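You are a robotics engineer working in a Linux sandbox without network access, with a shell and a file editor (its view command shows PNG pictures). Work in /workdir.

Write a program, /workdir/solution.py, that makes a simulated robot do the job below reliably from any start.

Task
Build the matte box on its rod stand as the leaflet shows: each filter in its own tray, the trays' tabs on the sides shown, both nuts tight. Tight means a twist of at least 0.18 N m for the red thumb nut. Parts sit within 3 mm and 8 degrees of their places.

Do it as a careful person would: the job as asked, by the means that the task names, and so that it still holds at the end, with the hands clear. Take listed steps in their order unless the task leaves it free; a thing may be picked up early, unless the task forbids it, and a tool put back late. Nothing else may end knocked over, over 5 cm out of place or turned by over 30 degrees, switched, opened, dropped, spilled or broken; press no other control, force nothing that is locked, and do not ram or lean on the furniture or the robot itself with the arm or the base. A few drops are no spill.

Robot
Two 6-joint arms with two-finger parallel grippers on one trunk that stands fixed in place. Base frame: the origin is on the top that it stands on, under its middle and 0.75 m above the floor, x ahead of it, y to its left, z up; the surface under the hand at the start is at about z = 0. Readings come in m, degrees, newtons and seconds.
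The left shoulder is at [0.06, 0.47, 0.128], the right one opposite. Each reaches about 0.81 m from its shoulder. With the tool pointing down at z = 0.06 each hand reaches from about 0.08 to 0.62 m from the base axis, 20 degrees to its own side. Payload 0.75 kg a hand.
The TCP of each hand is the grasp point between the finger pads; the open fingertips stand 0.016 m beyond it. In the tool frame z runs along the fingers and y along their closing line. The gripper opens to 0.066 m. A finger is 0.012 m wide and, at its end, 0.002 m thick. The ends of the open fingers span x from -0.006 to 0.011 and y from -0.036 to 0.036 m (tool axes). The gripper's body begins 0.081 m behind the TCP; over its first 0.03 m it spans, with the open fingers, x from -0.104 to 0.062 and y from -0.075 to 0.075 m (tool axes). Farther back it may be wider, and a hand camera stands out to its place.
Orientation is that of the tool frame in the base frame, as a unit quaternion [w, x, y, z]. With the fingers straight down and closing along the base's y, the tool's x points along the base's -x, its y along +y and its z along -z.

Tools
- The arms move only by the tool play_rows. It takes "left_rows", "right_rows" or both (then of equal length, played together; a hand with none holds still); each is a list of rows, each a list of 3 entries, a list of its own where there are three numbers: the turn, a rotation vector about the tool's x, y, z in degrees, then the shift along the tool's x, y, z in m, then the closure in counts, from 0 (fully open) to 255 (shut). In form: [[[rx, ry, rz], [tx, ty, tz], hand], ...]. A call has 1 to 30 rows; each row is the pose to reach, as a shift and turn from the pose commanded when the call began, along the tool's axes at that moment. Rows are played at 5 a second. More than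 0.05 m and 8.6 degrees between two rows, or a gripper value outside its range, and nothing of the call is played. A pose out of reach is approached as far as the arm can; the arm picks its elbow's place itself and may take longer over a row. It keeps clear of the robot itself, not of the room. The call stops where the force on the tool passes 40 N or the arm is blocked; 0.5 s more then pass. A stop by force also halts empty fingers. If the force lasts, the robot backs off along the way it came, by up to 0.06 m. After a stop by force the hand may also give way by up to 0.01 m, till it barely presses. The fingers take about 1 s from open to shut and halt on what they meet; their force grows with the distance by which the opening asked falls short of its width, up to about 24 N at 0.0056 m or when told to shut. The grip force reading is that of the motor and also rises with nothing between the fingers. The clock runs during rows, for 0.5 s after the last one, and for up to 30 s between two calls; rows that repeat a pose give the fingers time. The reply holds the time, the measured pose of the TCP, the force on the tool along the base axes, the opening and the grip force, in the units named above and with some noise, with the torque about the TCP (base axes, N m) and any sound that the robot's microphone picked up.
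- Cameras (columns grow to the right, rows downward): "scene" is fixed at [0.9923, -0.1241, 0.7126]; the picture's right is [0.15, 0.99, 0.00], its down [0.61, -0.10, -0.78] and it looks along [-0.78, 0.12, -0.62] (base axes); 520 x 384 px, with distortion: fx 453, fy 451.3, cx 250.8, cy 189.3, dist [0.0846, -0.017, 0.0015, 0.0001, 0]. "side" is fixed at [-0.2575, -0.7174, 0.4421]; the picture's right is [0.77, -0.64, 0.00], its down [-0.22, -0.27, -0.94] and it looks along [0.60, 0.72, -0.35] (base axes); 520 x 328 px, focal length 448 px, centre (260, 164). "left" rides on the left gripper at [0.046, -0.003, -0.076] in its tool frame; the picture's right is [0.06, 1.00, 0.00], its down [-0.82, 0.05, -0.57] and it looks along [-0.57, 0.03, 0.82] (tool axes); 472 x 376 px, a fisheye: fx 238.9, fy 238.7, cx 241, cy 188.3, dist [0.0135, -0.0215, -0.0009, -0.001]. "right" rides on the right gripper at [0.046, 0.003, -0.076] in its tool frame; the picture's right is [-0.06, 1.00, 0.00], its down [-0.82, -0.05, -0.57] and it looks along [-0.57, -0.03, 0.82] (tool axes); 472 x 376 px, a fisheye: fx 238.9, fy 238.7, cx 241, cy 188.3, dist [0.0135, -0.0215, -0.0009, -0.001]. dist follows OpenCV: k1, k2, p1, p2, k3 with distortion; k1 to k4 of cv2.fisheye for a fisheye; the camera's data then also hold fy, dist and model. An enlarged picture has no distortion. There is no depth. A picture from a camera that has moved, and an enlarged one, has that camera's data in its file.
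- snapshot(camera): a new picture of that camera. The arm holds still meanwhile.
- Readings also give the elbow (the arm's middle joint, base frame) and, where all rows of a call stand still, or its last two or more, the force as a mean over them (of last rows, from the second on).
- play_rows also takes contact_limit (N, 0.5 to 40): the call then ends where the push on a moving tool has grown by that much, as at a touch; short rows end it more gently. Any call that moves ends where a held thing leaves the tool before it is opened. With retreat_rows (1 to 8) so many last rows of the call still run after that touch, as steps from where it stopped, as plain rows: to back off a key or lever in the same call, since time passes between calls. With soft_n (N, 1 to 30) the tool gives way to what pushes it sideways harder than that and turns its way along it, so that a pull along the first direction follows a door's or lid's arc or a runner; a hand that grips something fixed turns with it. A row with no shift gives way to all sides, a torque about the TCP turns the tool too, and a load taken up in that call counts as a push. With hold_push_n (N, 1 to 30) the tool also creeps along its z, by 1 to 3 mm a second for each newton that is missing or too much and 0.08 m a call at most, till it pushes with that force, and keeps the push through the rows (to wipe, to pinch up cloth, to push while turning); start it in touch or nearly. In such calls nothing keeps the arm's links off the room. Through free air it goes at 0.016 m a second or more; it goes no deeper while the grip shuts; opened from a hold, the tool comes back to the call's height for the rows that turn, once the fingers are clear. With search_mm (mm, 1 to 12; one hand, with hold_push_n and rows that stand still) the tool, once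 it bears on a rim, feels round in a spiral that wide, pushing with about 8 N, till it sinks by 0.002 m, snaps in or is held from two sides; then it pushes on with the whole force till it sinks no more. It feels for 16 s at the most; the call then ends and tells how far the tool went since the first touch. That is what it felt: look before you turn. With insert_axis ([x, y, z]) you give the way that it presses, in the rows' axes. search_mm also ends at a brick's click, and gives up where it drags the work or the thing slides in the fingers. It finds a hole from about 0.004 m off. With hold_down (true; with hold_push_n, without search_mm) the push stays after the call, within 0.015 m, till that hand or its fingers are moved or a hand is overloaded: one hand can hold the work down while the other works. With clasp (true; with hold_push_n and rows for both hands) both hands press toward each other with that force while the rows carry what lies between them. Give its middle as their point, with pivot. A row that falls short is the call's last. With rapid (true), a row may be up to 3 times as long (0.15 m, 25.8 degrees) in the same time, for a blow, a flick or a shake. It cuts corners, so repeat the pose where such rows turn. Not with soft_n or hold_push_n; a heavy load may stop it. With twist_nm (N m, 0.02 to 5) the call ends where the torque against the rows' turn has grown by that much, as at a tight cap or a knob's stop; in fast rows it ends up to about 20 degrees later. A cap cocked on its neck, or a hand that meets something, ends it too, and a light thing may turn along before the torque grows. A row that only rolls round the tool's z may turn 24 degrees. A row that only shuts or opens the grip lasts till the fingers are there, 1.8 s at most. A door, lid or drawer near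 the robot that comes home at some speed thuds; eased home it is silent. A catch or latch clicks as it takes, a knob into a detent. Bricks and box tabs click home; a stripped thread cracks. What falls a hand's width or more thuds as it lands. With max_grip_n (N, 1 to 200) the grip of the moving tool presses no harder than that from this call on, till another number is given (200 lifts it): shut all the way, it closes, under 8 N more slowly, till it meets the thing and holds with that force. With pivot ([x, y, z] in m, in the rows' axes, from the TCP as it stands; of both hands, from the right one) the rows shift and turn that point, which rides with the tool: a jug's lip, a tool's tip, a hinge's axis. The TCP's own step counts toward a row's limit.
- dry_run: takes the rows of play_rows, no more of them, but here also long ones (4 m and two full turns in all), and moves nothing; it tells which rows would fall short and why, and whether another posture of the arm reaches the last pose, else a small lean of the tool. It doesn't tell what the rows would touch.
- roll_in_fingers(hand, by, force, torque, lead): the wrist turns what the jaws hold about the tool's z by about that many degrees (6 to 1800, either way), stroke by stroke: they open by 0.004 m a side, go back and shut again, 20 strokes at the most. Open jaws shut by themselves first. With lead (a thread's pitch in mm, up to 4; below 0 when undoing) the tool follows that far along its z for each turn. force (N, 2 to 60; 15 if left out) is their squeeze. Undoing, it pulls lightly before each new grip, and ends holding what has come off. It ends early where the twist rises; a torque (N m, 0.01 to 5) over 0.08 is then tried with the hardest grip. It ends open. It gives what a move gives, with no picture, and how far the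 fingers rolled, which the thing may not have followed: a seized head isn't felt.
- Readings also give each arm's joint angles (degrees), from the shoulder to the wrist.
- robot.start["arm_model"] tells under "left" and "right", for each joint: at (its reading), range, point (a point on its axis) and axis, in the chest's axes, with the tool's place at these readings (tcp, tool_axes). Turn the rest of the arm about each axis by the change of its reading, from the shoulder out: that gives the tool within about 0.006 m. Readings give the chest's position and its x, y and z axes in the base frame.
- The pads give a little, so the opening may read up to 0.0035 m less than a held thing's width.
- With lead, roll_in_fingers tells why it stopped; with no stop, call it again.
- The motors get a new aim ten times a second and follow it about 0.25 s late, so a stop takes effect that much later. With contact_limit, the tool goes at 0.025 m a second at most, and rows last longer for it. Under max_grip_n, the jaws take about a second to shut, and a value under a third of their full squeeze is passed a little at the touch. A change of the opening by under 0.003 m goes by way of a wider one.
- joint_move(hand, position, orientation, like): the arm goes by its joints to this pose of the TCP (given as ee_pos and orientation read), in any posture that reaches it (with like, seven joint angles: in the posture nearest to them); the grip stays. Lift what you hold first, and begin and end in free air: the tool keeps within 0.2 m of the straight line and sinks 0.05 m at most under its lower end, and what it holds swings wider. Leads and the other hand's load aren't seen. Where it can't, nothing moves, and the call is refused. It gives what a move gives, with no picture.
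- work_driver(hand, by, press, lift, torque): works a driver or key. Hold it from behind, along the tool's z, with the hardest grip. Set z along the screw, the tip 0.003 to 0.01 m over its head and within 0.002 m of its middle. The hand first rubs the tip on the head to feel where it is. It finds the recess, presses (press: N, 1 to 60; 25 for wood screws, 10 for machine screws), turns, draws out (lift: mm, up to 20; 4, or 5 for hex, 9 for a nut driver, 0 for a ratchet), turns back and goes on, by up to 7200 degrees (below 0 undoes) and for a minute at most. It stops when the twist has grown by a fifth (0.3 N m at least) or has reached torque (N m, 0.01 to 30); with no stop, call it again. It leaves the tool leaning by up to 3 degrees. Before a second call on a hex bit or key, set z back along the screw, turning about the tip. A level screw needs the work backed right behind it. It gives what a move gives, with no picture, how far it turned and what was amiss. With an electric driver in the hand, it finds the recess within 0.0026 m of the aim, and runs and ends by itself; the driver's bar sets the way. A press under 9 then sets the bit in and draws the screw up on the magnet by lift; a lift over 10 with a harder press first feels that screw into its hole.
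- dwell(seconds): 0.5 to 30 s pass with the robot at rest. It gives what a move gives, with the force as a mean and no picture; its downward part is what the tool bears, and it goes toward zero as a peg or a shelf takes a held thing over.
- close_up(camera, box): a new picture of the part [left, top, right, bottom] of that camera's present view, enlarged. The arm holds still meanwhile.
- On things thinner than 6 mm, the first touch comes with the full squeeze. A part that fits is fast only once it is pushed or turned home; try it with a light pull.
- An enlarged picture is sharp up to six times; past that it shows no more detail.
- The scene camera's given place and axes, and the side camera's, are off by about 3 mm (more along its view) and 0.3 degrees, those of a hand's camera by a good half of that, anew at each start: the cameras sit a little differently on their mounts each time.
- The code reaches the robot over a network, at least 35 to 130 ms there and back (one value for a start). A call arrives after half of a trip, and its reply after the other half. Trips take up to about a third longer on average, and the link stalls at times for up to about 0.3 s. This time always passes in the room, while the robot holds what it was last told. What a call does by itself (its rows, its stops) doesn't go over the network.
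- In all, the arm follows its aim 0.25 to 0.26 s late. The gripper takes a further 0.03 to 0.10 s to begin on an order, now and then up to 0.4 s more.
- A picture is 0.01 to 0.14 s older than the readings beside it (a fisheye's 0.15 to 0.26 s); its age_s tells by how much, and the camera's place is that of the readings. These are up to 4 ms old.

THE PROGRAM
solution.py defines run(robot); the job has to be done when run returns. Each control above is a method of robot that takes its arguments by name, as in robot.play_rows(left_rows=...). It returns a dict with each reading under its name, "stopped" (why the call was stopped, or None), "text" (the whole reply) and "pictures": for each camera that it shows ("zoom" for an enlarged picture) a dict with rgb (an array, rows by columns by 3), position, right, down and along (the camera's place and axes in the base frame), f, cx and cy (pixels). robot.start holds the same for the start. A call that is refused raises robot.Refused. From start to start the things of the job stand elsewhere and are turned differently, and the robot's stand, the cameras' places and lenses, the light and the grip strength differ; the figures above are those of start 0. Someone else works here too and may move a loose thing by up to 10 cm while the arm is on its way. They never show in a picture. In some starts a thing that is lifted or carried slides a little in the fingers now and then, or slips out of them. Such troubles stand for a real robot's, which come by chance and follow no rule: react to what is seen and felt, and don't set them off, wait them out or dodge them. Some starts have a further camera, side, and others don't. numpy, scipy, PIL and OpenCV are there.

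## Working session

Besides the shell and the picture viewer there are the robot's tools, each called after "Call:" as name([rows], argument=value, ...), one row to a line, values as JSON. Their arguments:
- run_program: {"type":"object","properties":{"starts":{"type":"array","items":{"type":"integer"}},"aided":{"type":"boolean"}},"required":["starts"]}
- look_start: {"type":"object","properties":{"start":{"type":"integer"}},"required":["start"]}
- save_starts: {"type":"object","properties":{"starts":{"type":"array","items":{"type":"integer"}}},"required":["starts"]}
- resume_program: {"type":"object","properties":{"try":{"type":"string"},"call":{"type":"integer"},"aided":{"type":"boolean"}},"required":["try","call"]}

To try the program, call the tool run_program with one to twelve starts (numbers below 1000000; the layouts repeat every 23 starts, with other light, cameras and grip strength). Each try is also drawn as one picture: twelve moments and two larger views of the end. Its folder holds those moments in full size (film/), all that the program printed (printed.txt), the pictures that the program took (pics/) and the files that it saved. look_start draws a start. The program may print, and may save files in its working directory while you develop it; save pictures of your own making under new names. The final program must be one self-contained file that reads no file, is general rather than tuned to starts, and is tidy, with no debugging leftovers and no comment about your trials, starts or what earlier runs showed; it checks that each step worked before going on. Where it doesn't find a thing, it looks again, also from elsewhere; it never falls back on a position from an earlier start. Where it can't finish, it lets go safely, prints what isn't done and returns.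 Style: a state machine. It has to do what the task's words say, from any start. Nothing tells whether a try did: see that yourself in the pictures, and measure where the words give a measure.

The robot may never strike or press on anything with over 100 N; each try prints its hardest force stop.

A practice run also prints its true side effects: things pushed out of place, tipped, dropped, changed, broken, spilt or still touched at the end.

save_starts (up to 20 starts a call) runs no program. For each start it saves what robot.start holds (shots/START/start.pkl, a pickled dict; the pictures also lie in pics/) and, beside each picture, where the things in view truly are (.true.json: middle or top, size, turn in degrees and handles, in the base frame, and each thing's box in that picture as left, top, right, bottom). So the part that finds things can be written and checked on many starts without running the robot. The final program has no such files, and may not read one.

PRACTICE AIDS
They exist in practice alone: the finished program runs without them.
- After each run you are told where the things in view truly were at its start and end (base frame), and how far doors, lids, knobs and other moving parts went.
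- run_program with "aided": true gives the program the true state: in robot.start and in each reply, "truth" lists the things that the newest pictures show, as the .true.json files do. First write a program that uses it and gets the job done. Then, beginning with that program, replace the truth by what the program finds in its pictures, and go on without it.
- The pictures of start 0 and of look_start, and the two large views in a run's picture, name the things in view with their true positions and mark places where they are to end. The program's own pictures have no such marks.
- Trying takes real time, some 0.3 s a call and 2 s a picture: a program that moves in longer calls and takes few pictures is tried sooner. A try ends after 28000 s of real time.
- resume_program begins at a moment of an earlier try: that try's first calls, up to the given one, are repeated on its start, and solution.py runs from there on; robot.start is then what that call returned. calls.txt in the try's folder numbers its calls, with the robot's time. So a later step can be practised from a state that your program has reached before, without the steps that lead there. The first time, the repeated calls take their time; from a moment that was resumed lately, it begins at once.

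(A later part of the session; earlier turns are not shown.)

```bash
cd /workdir && cat src/e_kin.py src/f_arm.py
```

```text
# ---------------------------------------------------------------- the arms' geometry

def rot_y(a):
    return np.array([[np.cos(a), 0, np.sin(a)], [0, 1, 0], [-np.sin(a), 0, np.cos(a)]])


def rot_z(a):
    return np.array([[np.cos(a), -np.sin(a), 0], [np.sin(a), np.cos(a), 0], [0, 0, 1]])


class Kinematics:
    """Six joints (radians): waist, shoulder, elbow, forearm roll, wrist pitch, wrist roll."""

    MOVING = [0, 1, 3, 4, 5, 6]

    def __init__(self, model, chest):
        points = np.array(model["point"]) + chest
        self.shoulder, elbow, wrist = points[1], points[3], points[5]
        self.upper = np.linalg.norm(elbow - self.shoulder)
        self.fore = np.linalg.norm(wrist - elbow)
        self.hand = np.linalg.norm(np.array(model["tcp"]) + chest - wrist)
        side = np.sign(model["axis"][0][2])
        self.signs = np.array([side, 1, 1, side, 1, side])
        self.limits = np.sort(np.array(model["range"])[self.MOVING] * self.signs[:, None], axis=1) * DEG
        at = self.from_reading(model["at"])
        out = (elbow - self.shoulder) @ rot_z(at[0])
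        self.crank = np.arctan2(out[0], out[2]) - at[1]

    def from_reading(self, angles):
        return np.array(angles, float)[self.MOVING] * self.signs * DEG

    def frames(self, q):
        """The elbow, the wrist, the joints' axes and the tool's pose."""
        waist = rot_z(q[0])
        forearm = waist @ rot_y(q[1] + q[2])
        rolled = forearm @ rot_z(q[3])
        R = rolled @ rot_y(q[4]) @ rot_z(q[5])
        elbow = self.shoulder + self.upper * (waist @ rot_y(q[1] + self.crank))[:, 2]
        wrist = elbow + self.fore * forearm[:, 2]
        axes = np.array([UP, waist[:, 1], waist[:, 1], forearm[:, 2], rolled[:, 1], R[:, 2]])
        return elbow, wrist, axes, pose(R, wrist + self.hand * R[:, 2])

    def forward(self, q):
        return self.frames(q)[3]

    def jacobian(self, q):
        """The tool's shift and turn (base axes) for a turn of each joint."""
        elbow, wrist, axes, T = self.frames(q)
        centres = np.array([self.shoulder, self.shoulder, elbow, wrist, wrist, wrist])
        return np.vstack([np.cross(axes, T[:3, 3] - centres).T, axes.T])

    def inverse(self, T, near=None):
        """The joints for a pose, whatever their limits, or None where the arm is too short."""
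        x, y, z = T[:3, 3] - self.hand * T[:3, 2] - self.shoulder
        reach2 = x * x + y * y + z * z
        bend = (reach2 - self.upper ** 2 - self.fore ** 2) / (2 * self.upper * self.fore)
        if abs(bend) > 1:
            return None
        bend = np.arccos(bend)
        upper = np.arctan2(np.hypot(x, y), z) - np.arctan2(self.fore * np.sin(bend), self.upper + self.fore * np.cos(bend))
        waist = np.arctan2(y, x)
        W = (rot_z(waist) @ rot_y(upper + bend)).T @ T[:3, :3]
        q = np.array([waist, upper - self.crank, bend + self.crank, np.arctan2(W[1, 2], W[0, 2]),
                      np.arccos(np.clip(W[2, 2], -1, 1)), np.arctan2(W[2, 1], -W[2, 0])])
        if near is not None:
            q = near + wrap((q - near) / DEG) * DEG
        return q

    def ease(self, q):
        """How far (degrees) a posture is from the joints' limits, the stretched arm and the straight wrist."""
        if q is None:
            return -90.0
        room = np.r_[q - self.limits[:, 0], self.limits[:, 1] - q, (q[2] - self.crank - 14 * DEG) / 2, q[4] - 15 * DEG]
        return room.min() / DEG


# ---------------------------------------------------------------- the arms: where they truly are, and moving them

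OPEN = 0.066
FRICTION = np.array([0.22, 0.56, 0.48, 0.25, 0.15, 0.17]) * DEG
JOINT_SPREAD = np.array([2.5, 1.0, 1.5, 4.0, 3.0, 3.0]) * DEG
UNITS = np.r_[[MM] * 3, [DEG] * 3]


def pose_error(A, B):
    """The shift and the turn, along the axes of their common frame, that take pose A to pose B."""
    return np.r_[B[:3, 3] - A[:3, 3], matrix_rotvec(B[:3, :3] @ A[:3, :3].T)]


def displaced(T, error):
    return pose(rotvec_matrix(error[3:]) @ T[:3, :3], T[:3, 3] + error[:3])


def read_pose(reply, name):
    w, x, y, z = reply[name + "_orientation"]
    return pose(Rotation.from_quat([x, y, z, w]).as_matrix(), reply[name + "_ee_pos"])


class Arm:
    """One arm. Postures are joint angles as read; poses are true ones, in the board's frame."""

    def __init__(self, name, start):
        self.name = name
        self.kin = Kinematics(start["arm_model"][name], np.array(start["chest position"]))
        self.base, self.offsets = np.eye(4), np.zeros(6)
        self.doubt = np.diag(np.r_[[0.0] * 6, JOINT_SPREAD ** 2])
        self.fixes, self.last_fix = [], None
        self.aim, self.bias, self.count, self.adrift = None, np.zeros(6), 0, True
        self.lens = start["pictures"][name]
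        self.q = None
        self.update(start)
        self.home = self.q
        self.given_mount = inv(self.kin.forward(self.q)) @ camera_pose(self.lens)
        self.mount = Link(self.given_mount)

    def update(self, reply):
        self.width, self.squeeze = reply[self.name + "_width"], reply[self.name + "_grip_force"]
        self.read(self.kin.from_reading(reply[self.name + "_joint angles"]), read_pose(reply, self.name), 0.04)

    def read(self, q, T, trust):
        """Takes the posture that agrees best with the angles and the pose as read."""
        scale = np.r_[[0.12] * 3, [0.07] * 3] * UNITS
        J, error = self.kin.jacobian(q) / scale[:, None], pose_error(self.kin.forward(q), T) / scale
        self.now = q + np.linalg.solve(J.T @ J + np.eye(6) / (trust * DEG) ** 2, J.T @ error)
        if self.q is None or np.abs(pose_error(self.kin.forward(self.q), T) / scale).max() > 3.3:
            self.renew()

    def renew(self):
        """Begins a new estimate of the tool's pose from the readings."""
        self.q = self.now
        T, J = self.pose_at(self.q), self.sensitivity(self.q)
        kept = self.nearness(T) ** 2
        variance = np.diag(J @ self.doubt @ J.T) / UNITS ** 2 + np.r_[[2.0] * 3, [0.4] * 3] ** 2
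        spread = np.sqrt((1 - kept) * variance + kept * (self.last_fix[2] ** 2 if kept else 0))
        self.spread = spread[:3].max() + 0.6, spread[3:].max() + 0.15
        self.tool = Link(T, self.spread)

    @property
    def T(self):
        return self.pose_at(self.now)

    @property
    def chain(self):
        return [self.tool]

    def model(self, q):
        return self.base @ self.kin.forward(q + self.offsets)

    def sensitivity(self, q):
        """How the tool's pose changes with the base's pose and with the joints' offsets."""
        J = np.hstack([np.eye(6), np.kron(np.eye(2), self.base[:3, :3]) @ self.kin.jacobian(q + self.offsets)])
        J[:3, 3:6] = np.cross(np.eye(3), self.model(q)[:3, 3] - self.base[:3, 3]).T
        return J

    def nearness(self, T):
        """How much of what the last picture showed of the model's error holds at this pose."""
        if self.last_fix is None:
            return 0.0
        distance, angle = gap(self.last_fix[1], T)
        return np.exp(-0.5 * ((distance / 0.12) ** 2 + (angle / 30) ** 2))

    def local_error(self, T):
        if self.last_fix is None:
            return np.zeros(6)
        q, seen, _ = self.last_fix
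        return self.nearness(T) * pose_error(self.model(q), seen)

    def pose_at(self, q):
        T = self.model(q)
        return displaced(T, self.local_error(T))

    def posture_for(self, T, exact=True):
        """The posture that brings the tool to a pose, or None."""
        q = self.kin.inverse(inv(self.base) @ (displaced(T, -self.local_error(T)) if exact else T))
        return None if q is None else wrap((q - self.offsets) / DEG) * DEG

    def parts(self, q, width):
        """The arm's solids and their poses in a posture."""
        elbow, wrist, axes, T = self.kin.frames(q + self.offsets)
        T = self.base @ T
        solids = [(FINGERS[s], T @ shift(0, s * width / 2, 0)) for s in SIDES] + [(HAND, T)]
        for shape, a, b in ((FOREARM, elbow, wrist), (UPPER_ARM, self.kin.shoulder, elbow)):
            along = unit(b - a)
            solids.append((shape, self.base @ pose(np.c_[np.cross(axes[1], along), axes[1], along], a)))
        return solids

    def sag(self, q):
        """By how much the joints hang below their aims."""
        elbow, wrist, axes, T = self.kin.frames(q)
        out = np.cross(axes[1], UP)
        hand = T[:3, 3] - 0.1 * T[:3, 2]
        return np.array([0, SAG[0] * ((elbow - self.kin.shoulder) @ out) + SAG[1] * ((hand - self.kin.shoulder) @ out),
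                         SAG[2] * ((hand - elbow) @ out), 0, 0, 0]) * DEG


SAG = (1.0, 2.0, 1.8)


def calibrate(arms):
    """Fits the robot's place on the board and the joints' offsets to all poses that pictures have shown."""
    for _ in range(3):
        base = arms[0].base
        H = np.diag(np.r_[np.array([300, 300, 1.5, 0.15, 0.15, 60]) * UNITS, JOINT_SPREAD, JOINT_SPREAD] ** -2.0)
        level = pose_error(base, shift(*base[:2, 3], TABLE) @ turn("z", heading(base)))
        g = H @ np.r_[level, -arms[0].offsets, -arms[1].offsets]
        for k, arm in enumerate(arms):
            columns = np.r_[0:6, 6 * k + 6:6 * k + 12]
            J = np.hstack([np.zeros((3, 6)), arm.kin.jacobian(arm.home + arm.offsets)[:3]])
            error = (arm.kin.forward(arm.home) - arm.kin.forward(arm.home + arm.offsets))[:3, 3]
            terms = [(J, error, np.eye(3) / (7 * MM) ** 2)]
            terms += [(arm.sensitivity(q), pose_error(arm.model(q), T), weight) for q, T, weight in arm.fixes]
            for J, error, weight in terms:
                weight = weight / (1 + error @ weight @ error / 60)
                H[np.ix_(columns, columns)] += J.T @ weight @ J
                g[columns] += J.T @ weight @ error
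        covariance = np.linalg.inv(H)
        step = covariance @ g
        for k, arm in enumerate(arms):
            columns = np.r_[0:6, 6 * k + 6:6 * k + 12]
            arm.base, arm.offsets = displaced(base, step[:6]), arm.offsets + step[columns[6:]]
            arm.doubt = covariance[np.ix_(columns, columns)]


TABLE = -11 * MM


class Driver:
    """Plays joint paths as rows, with the joints' sag and friction made up for."""

    def __init__(self, robot):
        self.robot = robot
        self.arms = self.left, self.right = Arm("left", robot.start), Arm("right", robot.start)
        self.reply = robot.start

    def call(self, tool, **arguments):
        reply = getattr(self.robot, tool)(**arguments)
        if "left_width" in reply:
            self.reply = reply
            for arm in self.arms:
                arm.update(reply)
        return reply

    def anchor(self, arm):
        """Makes the commanded pose a known one. The hand has to be in free air."""
        arm.aim = np.clip(arm.now - arm.sag(arm.now), *arm.kin.limits.T)
        T = arm.kin.forward(arm.aim)
        x, y, z, w = Rotation.from_matrix(T[:3, :3]).as_quat()
        self.call("joint_move", hand=arm.name, position=T[:3, 3].tolist(), orientation=[w, x, y, z])
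        arm.bias = np.zeros(6)
        arm.adrift = False

    def play(self, arm, aims, counts=None, **options):
        """Sends these aims; tells whether all were played."""
        counts = [arm.count] * len(aims) if counts is None else counts
        poses, closures, last = [], [], arm.aim
        for aim, count in zip(aims, counts):
            distance, angle = gap(arm.kin.forward(last), arm.kin.forward(aim))
            n = 1 + int(max(distance / 0.042, angle / 7.5))
            poses += [last + (aim - last) * k / n for k in range(1, n + 1)]
            closures += [int(count)] * n
            last = aim
        for first in range(0, len(poses), 30):
            back = inv(arm.kin.forward(arm.aim))
            twists = [to_twist(back @ arm.kin.forward(q)) for q in poses[first:first + 30]]
            rows = [[(v[3:] / DEG).tolist(), v[:3].tolist(), c] for v, c in zip(twists, closures[first:first + 30])]
            reply = self.call("play_rows", **{arm.name + "_rows": rows}, **options)
            arm.aim, arm.count = poses[first + len(rows) - 1], rows[-1][2]
            if reply["stopped"]:
                arm.aim, arm.adrift = arm.now - arm.sag(arm.now), True
                return False
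        return True

    def follow(self, arm, path, exact=False, rest=True, **options):
        """Moves along a list of postures. With rest, the joints are left without strain at its end."""
        lead, at, aims = np.zeros(6), arm.now.copy(), []
        for q in path:
            moves = np.abs(q - at) > 0.03 * DEG
            lead = np.where(moves, np.sign(q - at) * FRICTION, lead)
            at = np.where(moves, q, at)
            aims.append(q - arm.sag(q) + arm.bias + lead)
        aims += [aims[-1]] * 2 + [aims[-1] - lead] * rest
        aims = np.clip(aims, *arm.kin.limits.T)
        if exact:
            options["soft_n"] = 30
        return self.play(arm, list(aims), **options)

    def run_up(self, arm, T, way, back):
        """A path that ends in a straight line to a pose, with each joint turning the given way."""
        line = [arm.posture_for(shift(*(back * k / 3)) @ T) for k in (3, 2, 1, 0)]
        if any(q is None for q in line):
            return None
        return [line[0] - way * 0.5 * DEG] * 2 + line[:1] + line

    def correct(self, arm, error):
        """Shifts all later aims by what makes up for this error of the tool's pose."""
        J = arm.sensitivity(arm.now)[:, 6:] / UNITS[:, None]
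        arm.bias += np.linalg.solve(J.T @ J + np.eye(6) / (4 * DEG) ** 2, J.T @ (error / UNITS))
        arm.bias = np.clip(arm.bias, -1.5 * DEG, 1.5 * DEG)

    def grip(self, arm, width, **options):
        arm.count = int(round(255 * (1 - np.clip(width / OPEN, 0, 1))))
        self.play(arm, [arm.aim] * 3, **options)
```

```bash
cd /workdir && cat src/g_world.py
```

```text
# ---------------------------------------------------------------- the world: things, free ways and looks

DOWN = np.diag([-1.0, 1.0, -1.0])


class Thing:
    """A shape that lies on the board or rides on a hand. A firm one is known well enough to steer by."""

    def __init__(self, name, shape, T=None, firm=False):
        self.name, self.shape, self.firm = name, shape, firm
        self.link, self.holder = None if T is None else Link(T), None

    @property
    def chain(self):
        return ([self.holder.tool] if self.holder else []) + [self.link]

    @property
    def T(self):
        return self.holder.T @ self.link.T if self.holder else self.link.T

    @property
    def middle(self):
        return apply(self.T, self.shape.middle)

    def put(self, T, holder=None):
        self.link, self.holder = Link(inv(holder.T) @ T if holder else T), holder


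def on_board(x, y, degrees=-90):
    return shift(x * MM, y * MM, 0) @ turn("z", degrees)


class Obstacles:
    def __init__(self, solids):
        self.shapes = [shape for shape, _ in solids]
        self.backs = [inv(T) for _, T in solids]
        self.middles = np.array([apply(T, shape.middle) for shape, T in solids])
        self.radii = np.array([shape.radius for shape in self.shapes])

    def clearance(self, solids, enough=0.03):
        for shape, T in solids:
            points = apply(T, shape.points)
            over_board = (np.abs(points[:, :2]) < BOARD.high[:2] + 0.01).all(1)
            enough = min(enough, (points[:, 2] - np.where(over_board, 0, TABLE)).min())
            middle = apply(T, shape.middle)
            for k in np.flatnonzero(np.linalg.norm(self.middles - middle, axis=1) - self.radii < shape.radius + enough):
                other, inside = self.shapes[k], apply(self.backs[k], middle)
                if np.linalg.norm(inside - np.clip(inside, other.low, other.high)) < shape.radius + enough:
                    enough = clearance(shape, other, self.backs[k] @ T, enough)
        return enough


class World(Driver):
    """Knows where things are, keeps the arms clear of them, and looks at them."""

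    def __init__(self, robot):
        super().__init__(robot)
        self.board = Thing("board", BOARD, np.eye(4), True)
        self.stand = Thing("rod stand", STAND, on_board(-110, -5), True)
        self.leaflet = Thing("leaflet", LEAFLET, np.eye(4), True)
        self.blue = Thing("blue tray", TRAY, on_board(-160, 150), True)
        self.yellow = Thing("yellow tray", TRAY, on_board(-160, 208, 90), True)
        self.orange = Thing("orange filter", FILTER, on_board(-160, 262), True)
        self.grey = Thing("grey filter", FILTER, on_board(-160, 312), True)
        self.housing, self.hood, self.flag = Thing("housing", HOUSING), Thing("hood", HOOD), Thing("flag", FLAG)
        self.nuts = [Thing("first nut", NUT), Thing("second nut", NUT)]
        self.racks = {thing: Thing("rack", TRAY_RACK if thing.shape is TRAY else FILTER_RACK, thing.T, True)
                      for thing in (self.blue, self.yellow, self.orange, self.grey)}
        self.everything = [self.board, self.stand, self.leaflet, self.blue, self.yellow, self.orange, self.grey,
                           self.housing, self.hood, self.flag, *self.nuts, *self.racks.values(),
                           Thing("flag holder", FLAG_HOLDER, on_board(10, -235.2), True),
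                           Thing("flag rest", FLAG_REST, on_board(10, -295.4), True)]

    @property
    def things(self):
        return [thing for thing in self.everything if thing.link is not None]

    def other(self, arm):
        return self.right if arm is self.left else self.left

    # ---- free ways

    def obstacles(self, arm, without=(), alone=False, more=()):
        other = self.other(arm)
        solids = [(t.shape, t.T) for t in self.things
                  if t is not self.board and t.holder is not arm and t not in without and not (alone and t.holder)]
        solids += [(ARM_BASE, a.base @ shift(*a.kin.shoulder)) for a in self.arms] + [(POLE, arm.base)]
        return Obstacles(solids + list(more) + ([] if alone else other.parts(other.now, other.width)))

    def moving(self, arm, q, width=None, load=True):
        """What moves with the hand, but for the upper arm."""
        solids = arm.parts(q, arm.width if width is None else width)[:4]
        return solids + [(t.shape, solids[2][1] @ t.link.T) for t in self.things if load and t.holder is arm]

    def between(self, arm, a, b, step=(0.012, 5)):
        distance, angle = gap(arm.model(a), arm.model(b))
        n = 1 + int(max(distance / step[0], angle / step[1], np.abs(b - a).max() / DEG / step[1]))
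        return [a + (b - a) * k / n for k in range(1, n + 1)]

    def route(self, arm, goal, margin=0.025):
        """The corners of a free way from the present posture to another, or None."""
        obstacles, ends = self.obstacles(arm), [arm.now, goal]
        places = np.array([arm.model(q)[:3, 3] for q in ends])
        room = np.array([obstacles.clearance(self.moving(arm, q)) for q in ends]) - 3 * MM

        def free(q):
            need = min(margin, (room + 0.25 * np.linalg.norm(places - arm.model(q)[:3, 3], axis=1)).min())
            return arm.kin.ease(q) > -3 and obstacles.clearance(self.moving(arm, q), need + MM) >= need

        nodes, known, random = list(ends), {}, np.random.default_rng(1)
        for attempt in range(5):
            while True:
                costs = np.linalg.norm((np.array(nodes)[:, None] - np.array(nodes)) * (1, 1, 1, 0.5, 0.5, 0.2), axis=2) + 0.05
                for (i, j), is_free in known.items():
                    costs[i, j] = costs[j, i] = costs[i, j] if is_free else 0
                before = dijkstra(costs, indices=0, return_predecessors=True)[1]
                if before[1] < 0:
                    break
                way = [1]
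                while way[0]:
                    way.insert(0, before[way[0]])
                for i, j in zip(way, way[1:]):
                    if (i, j) not in known:
                        known[i, j] = known[j, i] = all(free(q) for q in random.permutation(self.between(arm, nodes[i], nodes[j])))
                    if not known[i, j]:
                        break
                else:
                    return [nodes[k] for k in way[1:]]
            for _ in range(14):
                q = ends[0] + (ends[1] - ends[0]) * random.choice([0, 0, 1, 1, random.random()])
                T = arm.model(q)
                inward = unit((apply(arm.base, arm.kin.shoulder) - T[:3, 3]) * (1, 1, 0))
                way = UP * random.uniform(0.03, 0.2) + inward * random.uniform(0, 0.1) + random.normal(0, 0.02 * attempt, 3)
                q = arm.posture_for(shift(*way) @ T, exact=False)
                if q is not None and free(q):
                    nodes.append(q)
        return None

    def travel(self, arm, goal, pace=1.0):
        """Goes to a posture by a free way; tells whether it got there."""
        corners = self.route(arm, goal)
        if corners is None:
            return False
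        if arm.aim is None or arm.adrift:
            self.anchor(arm)
        arm.bias = np.zeros(6)
        path = [q for a, b in zip([arm.now] + corners, corners) for q in self.between(arm, a, b, (0.035 * pace, 7 * pace))]
        done = self.follow(arm, path)
        return done and gap(arm.T, arm.pose_at(goal))[0] < 0.02

    def slide(self, arm, T, step=0.01, **options):
        """Moves the tool along a straight line."""
        here = arm.T
        distance, angle = gap(here, T)
        n = 1 + int(max(distance / step, angle / 4))
        path = [arm.posture_for(blend(here, T, k / n)) for k in range(1, n + 1)]
        return all(q is not None for q in path) and self.follow(arm, path, exact=True, **options)

    def park(self, arm):
        """Folds the arm back over its own base."""
        side = np.sign(arm.kin.shoulder[1])
        return self.travel(arm, np.array([-side * 5, -35, 100, 0, 100, -side * 5]) * DEG)

    # ---- looks

    def view_posture(self, arm, point, wishes, seen=None, margin=0.025, avoid=()):
        """The first posture from which the camera sees a point. A wish is (heading, dip, distance, roll)."""
        obstacles, other = self.obstacles(arm, more=avoid), self.other(arm)
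        solids = [(t.shape, t.T) for t in self.things if t is not self.board] + other.parts(other.now, other.width)
        best = (0.3, None)
        for azimuth, dip, distance, roll in wishes:
            sight = turn("z", azimuth) @ turn("y", dip)
            R = (sight @ turn("x", roll) @ turn("y", -70))[:3, :3] @ DOWN
            eye = point - distance * sight[:3, 0]
            q = arm.posture_for(pose(R, eye - R @ arm.mount.T[:3, 3]), exact=False)
            if arm.kin.ease(q) < 4:
                continue
            shown = np.ones(1 if seen is None else len(seen), bool)
            for shape, T in solids if seen is not None else ():
                shown &= ~shape.blocks(apply(inv(T), seen), apply(inv(T), eye))
            if shown.mean() > best[0] and obstacles.clearance(self.moving(arm, q)) >= margin:
                best = (shown.mean(), q)
                if shown.mean() > 0.8:
                    break
        return best[1]

    def bodies(self, fitted):
        bodies = [Body(t.shape, t.chain, t.firm or t in fitted) for t in self.things]
        for arm in self.arms:
            bodies += [Body(shape, [arm.tool, Link(inv(arm.model(arm.q)) @ T)], False) for shape, T in arm.parts(arm.q, arm.width)]
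        return bodies

    def picture(self, arm, data, fitted=()):
        arm.read(arm.now, camera_pose(data) @ inv(arm.given_mount), 1.0)
        picture = Picture(data, [arm.tool, arm.mount], self.bodies(fitted))
        picture.arm, picture.tool = arm, arm.tool
        return picture

    def snapshot(self, arm, fitted=()):
        return self.picture(arm, self.call("snapshot", camera=arm.name)["pictures"][arm.name], fitted)

    def close_up(self, arm, points, fitted=()):
        """An enlarged picture of the region of these points, or None if they lie outside the view."""
        view = Picture(arm.lens, [Link(arm.tool.T), arm.mount])
        uv = view.pixels(points)
        uv = uv[view.inside(uv, 0)]
        if not len(uv):
            return None
        half = np.clip(np.ptp(uv, axis=0).max() / 2 + 6, 38, view.size.min() / 2 - 2)
        u, v = np.clip((uv.min(0) + uv.max(0)) / 2, half + 1, view.size - half - 1)
        reply = self.call("close_up", camera=arm.name, box=[int(u - half), int(v - half), int(u + half), int(v + half)])
        return self.picture(arm, reply["pictures"]["zoom"], fitted)

    def learn(self, fit):
        """Keeps what a fit tells of the hands' true poses."""
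        for arm in self.arms:
            if arm.tool in fit.columns:
                spread = fit.spread(arm.tool)
                arm.last_fix = (arm.q, arm.tool.T, spread)
                if spread[:3].max() < 1.6 and spread[3:].max() < 0.3:
                    k, axes = fit.columns[arm.tool], np.kron(np.eye(2), arm.tool.T[:3, :3])
                    covariance = axes @ fit.covariance[k:k + 6, k:k + 6] @ axes.T + np.diag(np.r_[[1.5] * 3, [0.3] * 3] * UNITS) ** 2
                    apart = [fix for fix in arm.fixes if np.abs(fix[0] - arm.q).max() > 4 * DEG]
                    arm.fixes = apart[-30:] + [(arm.q, arm.tool.T, np.linalg.inv(covariance))]
        calibrate(self.arms)

    def orient(self, arm):
        """Takes a picture and finds the hand's true pose from the firm things in it."""
        picture, tool = self.snapshot(arm), arm.tool
        best = (0.0, 0, None, tool.T)
        for reach in (0, 2.5, 8) if arm.spread[1] < 1 else (8, 0):
            tool.T = tool.expected
            if reach:
                tool.trust((max(arm.spread[0], 2 * reach), max(arm.spread[1], reach / 2)))
                aim_camera(picture, tool, reach, np.arange(-int(reach / 3), int(reach / 3) + 1) * 3, 6 if reach > 3 else 3)
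            fit = Fit([picture], (6, 4, 2.5, 1.5, 1) if reach > 3 else (4, 2.5, 1.5, 1), 7)
            if fit.support()[0] > best[0] + 0.03:
                best = (*fit.support(), fit, tool.T)
            if best[0] > 0.7:
                break
        share, count, fit, T = best
        picture.sure, picture.quality = share > 0.58 and count > 25, (round(float(share), 2), count)
        tool.T = T if picture.sure else tool.expected
        if picture.sure:
            self.learn(fit)
        return picture

    def fit_mount(self, arm):
        """Finds how the camera sits on the hand from the fingers in its picture."""
        arm.mount.trust(((1.4, 1.4, 2.5), 0.2))
        picture = Picture(arm.lens, [arm.mount], [Body(FINGERS[s], [Link(shift(0, s * arm.width / 2, 0))]) for s in SIDES])
        marks, maps = marks_of([picture], 3), picture.orientation_maps(4)
        points = np.vstack([apply(inv(arm.mount.T) @ m.body.T, m.points[m.outline]) for m in marks])
        bins = direction_bins(np.vstack([m.project()[1][m.outline] for m in marks]))
        shifts = np.array(list(product(range(-5, 6), range(-5, 6), (-4, 0, 4)))) * MM
        u, v = np.round(picture.lens(points - shifts[:, None])).astype(int).transpose(2, 0, 1)
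        arm.mount.T = arm.mount.T @ shift(*shifts[maps[bins, v, u].sum(1).argmax()])
        Fit([picture], (3, 2, 1, 1), 3)
        arm.mount.trust(None)



    def find_board(self):
        """The likely places of the robot in the board's frame, from the fixed cameras; the best first."""
        place, cameras = Link(np.eye(4)), [name for name in ("scene", "side") if name in self.robot.start["pictures"]]
        bodies = [Body(t.shape, [place, t.link], t.firm) for t in self.things]
        for arm in self.arms:
            bodies += [Body(shape, [Link(inv(arm.base) @ T)], False) for shape, T in arm.parts(arm.now, arm.width)]
        shots = [self.call("snapshot", camera=name)["pictures"][name] for name in cameras]
        pictures = [Picture(data, [Link(camera_pose(data))], bodies) for data in shots]
        centres = list(product((0.33, 0.48), (-0.15, 0, 0.15), [-TABLE]))
        guesses = []
        for T in distinct(search(pictures, place, centres, range(-16, 17, 4), 0.16, 0.005, 4), 0.03, 5, 3):
            place.T = T
            place.trust(((20, 20, 1), (0.1, 0.1, 3)))
            guesses.append((Fit(pictures, (4, 2.5, 1.5)).support(width=1.8)[0], inv(place.T)))
        return [T for _, T in sorted(guesses, key=lambda guess: -guess[0])]

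    def rebase(self, base):
        for arm in self.arms:
            arm.base, arm.offsets, arm.fixes, arm.last_fix = base, np.zeros(6), [], None
            arm.doubt = np.diag(np.r_[np.array([8, 8, 1, 0.1, 0.1, 0.5]) * UNITS, JOINT_SPREAD] ** 2)
            arm.renew()
```

```bash
cd /workdir && cat src/h_plan.py src/i_skills.py
```

```text
# ---------------------------------------------------------------- grips, and choosing among them

PINCH = np.array([4.2, 0.0, 13.0]) * MM
BACK_OFF = 0.04


class Grip:
    """A way to hold a thing (mm, degrees). Leaning above zero puts the camera under the wrist."""

    def __init__(self, point, closing, leaning, thickness, opening, cost=0.0):
        y = unit(closing)
        z = turn(y, -leaning)[:3, :3] @ -UP
        R = np.c_[np.cross(y, z), y, z]
        self.T = pose(R, np.array(point) * MM - R @ PINCH)
        self.thickness, self.opening, self.leaning, self.cost = thickness * MM, opening * MM, leaning, cost
        self.release = self.thickness + 9 * MM

    def solids(self, T, width=None):
        T, width = T @ self.T, self.opening if width is None else width
        return [(FINGERS[s], T @ shift(0, s * width / 2, 0)) for s in SIDES] + [(HAND, T)]


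def both_ways(point, axis, leanings, thickness, opening, cost=0.0, best=0):
    return [Grip(point, s * np.eye(3)["xy".index(axis)], a, thickness, opening, cost + 0.08 * abs(a - best))
            for s in SIDES for a in leanings]


LEANINGS = (0, 12, -12, 24, -24, 36, -36, 48, -48)
GRIPS = {
    HOUSING: both_ways((11, 0, 98), "x", LEANINGS, 4.7, 34),
    TRAY: both_ways((0, 64.5, 117), "y", LEANINGS + (58, -58), 27, 46, best=-30),
    FILTER: both_ways((0, 0, 92), "x", LEANINGS, 4, 24),
    HOOD: both_ways((1.9, 0, 112), "x", LEANINGS, 19, 42) + both_ways((1.9, 0, 112), "y", LEANINGS, 44, 64, 2),
    FLAG: both_ways((-37, 0, 31), "y", LEANINGS, 40, 60) + both_ways((-37, 0, 32), "x", LEANINGS, 16, 32, 2),
    NUT: [Grip((0, 0, 9), turn("z", a)[:3, 0], leaning, 26, opening, 0.08 * abs(leaning - 25) + (opening < 40))
          for a in range(0, 360, 15) for leaning in (0, 25, 40, 55) for opening in (46, 36)],
}
CORNER_GRIPS = [Grip((0, s * 36, 88), (u, 0, 0), s * u * a, 4, 24) for s in SIDES for u in SIDES for a in (45, 60, 75)]


class Stop:
    """A pose at which an arm takes a thing up or puts it down, and how far it rises straight from there."""

    def __init__(self, world, arm, thing, T, rise, letting_go=False):
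        self.arm, self.T, self.top, self.letting_go = arm, T, shift(0, 0, rise) @ T, letting_go
        self.obstacles, self.known = world.obstacles(arm, [thing], alone=True), {}

    def postures(self, grip):
        poses = [self.T @ grip.T, self.T @ grip.T @ shift(0, 0, -BACK_OFF), self.top @ grip.T]
        return [self.arm.posture_for(T, exact=False) for T in poses]

    def ease(self, grip):
        postures = self.postures(grip)
        ease = min(self.arm.kin.ease(q) for q in postures)
        return ease if ease < 0 or np.ptp(postures, axis=0).max() < 60 * DEG else -90.0

    def room(self, grip):
        if grip not in self.known:
            width = grip.release if self.letting_go else grip.opening
            self.known[grip] = min(self.obstacles.clearance(self.arm.parts(q, width)[:4], 0.008) for q in self.postures(grip))
        return self.known[grip]


def best_grip(grips, stops, beat=-np.inf):
    """The grip that suits all these stops best, and its merit; None if none has more merit than asked."""
    hopes = []
    for grip in grips:
        ease = 15.0
        for stop in stops:
            ease = min(ease, stop.ease(grip)) if ease > 2 else ease
        if ease > 2:
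            hopes.append((ease - grip.cost, grip))
    best = None
    for hope, grip in sorted(hopes, key=lambda item: -item[0]):
        if hope <= beat:
            break
        room = 0.008
        for stop in stops:
            room = min(room, stop.room(grip)) if room > MM else room
        merit = hope - 1.5 * max(0.0, 5 - room / MM)
        if room > MM and merit > beat:
            best, beat = grip, merit
    return best, beat

# ---------------------------------------------------------------- skills: taking, carrying and fitting

class Setback(Exception):
    """A step did not work out."""


def require(condition, what):
    if not condition:
        raise Setback(what)


def around(point, radius):
    return np.asarray(point) + radius * np.vstack([np.eye(3), -np.eye(3)])


def note(*words):
    pass


class Seat:
    """Where a part belongs on its host: the pose there (mm), the height at which it meets its guides, the points of
    it that meet them first, the play there, and the height at which it is let go."""

    def __init__(self, thing, host, place, entry, mates, play, drop=0, degrees=0):
        self.thing, self.host, self.local = thing, host, shift(*np.array(place) * MM) @ turn("z", degrees)
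        self.entry, self.mates, self.play, self.drop = entry * MM, np.array(mates) * MM, np.array(play) * MM, drop * MM

    @property
    def T(self):
        return self.host.T @ self.local

    def above(self, height):
        return self.T @ shift(0, 0, height)

    def offset(self, height=0.0):
        """How far the mating points are from where they should be at this height, along the part's axes."""
        return apply(inv(self.above(height)) @ self.thing.T, self.mates) - self.mates


class Hands(World):
    IN_HAND = ((2.5, 2.5, 2.5), (3, 3, 3))

    def go(self, arm, goal):
        require(goal is not None and self.travel(arm, goal), f"the {arm.name} arm found no way")
        self.check_hold(arm)

    def held(self, arm):
        return next((thing for thing in self.everything if thing.holder is arm), None)

    def holds(self, arm):
        return max(arm.grip.thickness - 4 * MM, 0.8 * MM) < arm.width < arm.grip.thickness + 4 * MM

    def check_hold(self, arm):
        thing = self.held(arm)
        if thing is not None and not self.holds(arm):
            thing.link = thing.holder = None
            raise Setback(f"the {thing.name} slipped out of the fingers")

    # ---- measuring

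    def measure(self, arms, spreads, spots=None, radius=0.018):
        """Fits the hands and some things to wide pictures and to close-ups of spots on the first thing."""
        things = list(spreads)
        first = things[0]
        wide = [self.orient(arm) for arm in arms]
        for picture in wide:
            picture.bodies = self.bodies(things)
        for thing, spread in spreads.items():
            thing.link.trust(spread)
        Fit(wide, (6, 4, 2.5, 1.5), 5)
        close = []
        for picture in wide:
            if spots is None:
                close.append(self.close_up(picture.arm, apply(first.T, first.shape.points), things))
            for spot in apply(first.T, spots) if spots is not None else ():
                if not picture.hidden(around(spot, 6 * MM)).all():
                    close.append(self.close_up(picture.arm, around(spot, radius), things))
        close = [picture for picture in close if picture is not None]
        fit = Fit(wide + close, (8, 5, 3, 1.5, 1), 7)
        fit.share, count = fit.support(first.shape, width=1.6)
        note("measure", first, fit, wide + close)
        if fit.share > 0.5 and count > 15:
            self.learn(fit)
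        else:
            fit.share = 0.0
            for link in fit.columns:
                link.T = link.expected
        for thing in things:
            thing.link.trust(None)
        return fit.share > 0

    # ---- taking and leaving

    def reach(self, arm, T, back):
        """Comes straight to a pose from a short way off, with a correction on the way."""
        before = shift(*back) @ T
        require(self.slide(arm, before, rest=False), "the hand was stopped on its way in")
        error = pose_error(arm.T, before)
        self.correct(arm, error)
        self.slide(arm, T, step=0.005)
        note("reach", error / UNITS, pose_error(arm.T, T) / UNITS)
        return gap(arm.T, T)[0] < 3.5 * MM

    def take(self, arm, thing, grip, spread):
        """Closes the hand on a thing. Tells whether the thing was where it was expected."""
        start = arm.posture_for(thing.T @ grip.T @ shift(0, 0, -BACK_OFF), exact=False)
        require(start is not None, f"the {thing.name} is out of reach")
        roomy = self.obstacles(arm).clearance(arm.parts(start, OPEN)[:2]) > 8 * MM
        self.grip(arm, OPEN if roomy else grip.opening)
        self.go(arm, start)
        if not self.measure([arm], {thing: spread}):
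            return False
        self.grip(arm, grip.opening)
        T = thing.T @ grip.T
        self.slide(arm, T @ shift(0, 0, -BACK_OFF))
        if self.reach(arm, T, -0.022 * T[:3, 2]):
            arm.grip = grip
            self.grip(arm, 0.0)
            note("gripped", arm.width, pose_error(arm.T, T) / UNITS)
            if self.holds(arm):
                thing.put(thing.T, arm)
                thing.link.T[1, 3] -= (thing.link.T @ grip.T)[1, 3]
                thing.firm = False
                return True
        self.withdraw(arm, grip.opening)
        raise Setback(f"the fingers missed the {thing.name}")

    def lift(self, arm, height):
        self.slide(arm, shift(0, 0, height) @ arm.T)
        self.check_hold(arm)

    def withdraw(self, arm, width):
        """Opens the fingers and draws the hand back along them."""
        thing = self.held(arm)
        if thing is not None:
            thing.put(thing.T)
        self.grip(arm, width)
        self.slide(arm, arm.T @ shift(0, 0, -BACK_OFF))

    def tool_for(self, thing, T):
        return T @ inv(thing.link.T)

    def set_down(self, thing, T):
        arm = thing.holder
        self.go(arm, arm.posture_for(self.tool_for(thing, shift(0, 0, 0.03) @ T), exact=False))
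        self.measure([arm], {thing: self.IN_HAND})
        self.reach(arm, self.tool_for(thing, shift(0, 0, -1.5 * MM) @ T), 0.012 * UP)
        self.check_hold(arm)
        self.withdraw(arm, arm.grip.opening)

    # ---- fitting a part into its seat

    def watch(self, seat, arm):
        """Brings this arm's camera to where it sees the part meet its guides."""
        thing, worker = seat.thing, seat.thing.holder
        spots = apply(seat.above(seat.entry), seat.mates)
        seen = np.vstack([around(spot, 5 * MM) for spot in spots])
        low = worker.posture_for(self.tool_for(thing, seat.above(seat.drop)), exact=False)
        side = np.sign(arm.kin.shoulder[1])
        wishes = [(-side * azimuth, dip, distance, 0) for distance in (0.17, 0.2, 0.24, 0.29, 0.35)
                  for azimuth, dip in ((55, 45), (70, 45), (40, 45), (55, 30), (85, 45), (70, 30), (40, 30), (90, 30), (110, 35))]
        goal = self.view_posture(arm, spots.mean(0), wishes, seen, avoid=[] if low is None else self.moving(worker, low))
        if goal is not None:
            self.grip(arm, OPEN)
        return goal is not None and self.travel(arm, goal)

    def fit_in(self, seat):
        """Lines the held part up over its guides and lowers it into them."""
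        thing, arm = seat.thing, seat.thing.holder
        self.go(arm, arm.posture_for(self.tool_for(thing, seat.above(seat.entry + 0.022)), exact=False))
        eyes = [arm] + [self.other(arm)] * self.watch(seat, self.other(arm))
        slack = {} if seat.host is self.stand else {seat.host: (0.5, 0.4)}
        require(self.measure(eyes, {thing: self.IN_HAND, **slack}, seat.mates), f"the {thing.name} wasn't seen in the hand")

        def tool(height, aside=(0, 0)):
            return self.tool_for(thing, seat.above(seat.entry + height) @ shift(*aside))

        way = np.where(arm.posture_for(tool(0)) >= arm.posture_for(tool(0.01)), 1, -1)
        back = 6 * MM * UP
        for attempt in range(4):
            for _ in range(2):
                self.follow(arm, self.run_up(arm, tool(2.5 * MM), way, back), exact=True)
                note("hover", seat.offset(seat.entry + 2.5 * MM).ravel() / MM, pose_error(arm.T, tool(2.5 * MM)) / UNITS)
                self.correct(arm, pose_error(arm.T, tool(2.5 * MM)))
            self.measure(eyes, {thing: (1, 1), **slack}, seat.mates)
            for _ in range(3):
                self.follow(arm, self.run_up(arm, tool(2.5 * MM), way, back), exact=True)
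                error = pose_error(arm.T, tool(2.5 * MM))
                offset = seat.offset(seat.entry + 2.5 * MM)
                note("hover", offset.ravel() / MM, error / UNITS)
                if (np.abs(offset[:, :2]) < 0.6 * seat.play).all():
                    break
                self.correct(arm, error)
            self.follow(arm, [arm.posture_for(tool(h * MM)) for h in (1.5, 0.5, -0.5, -2, -4, -6)], exact=True, rest=False)
            offset = seat.offset(seat.entry)
            note("pushed", offset.ravel() / MM)
            if offset[:, 2].max() < -2.5 * MM:
                break
        else:
            raise Setback(f"the {thing.name} didn't enter its guides")
        self.slide(arm, self.tool_for(thing, seat.above(seat.drop - 3 * MM * (seat.drop == 0))), step=0.008, rest=False)
        note("down", seat.offset().ravel() / MM)
```

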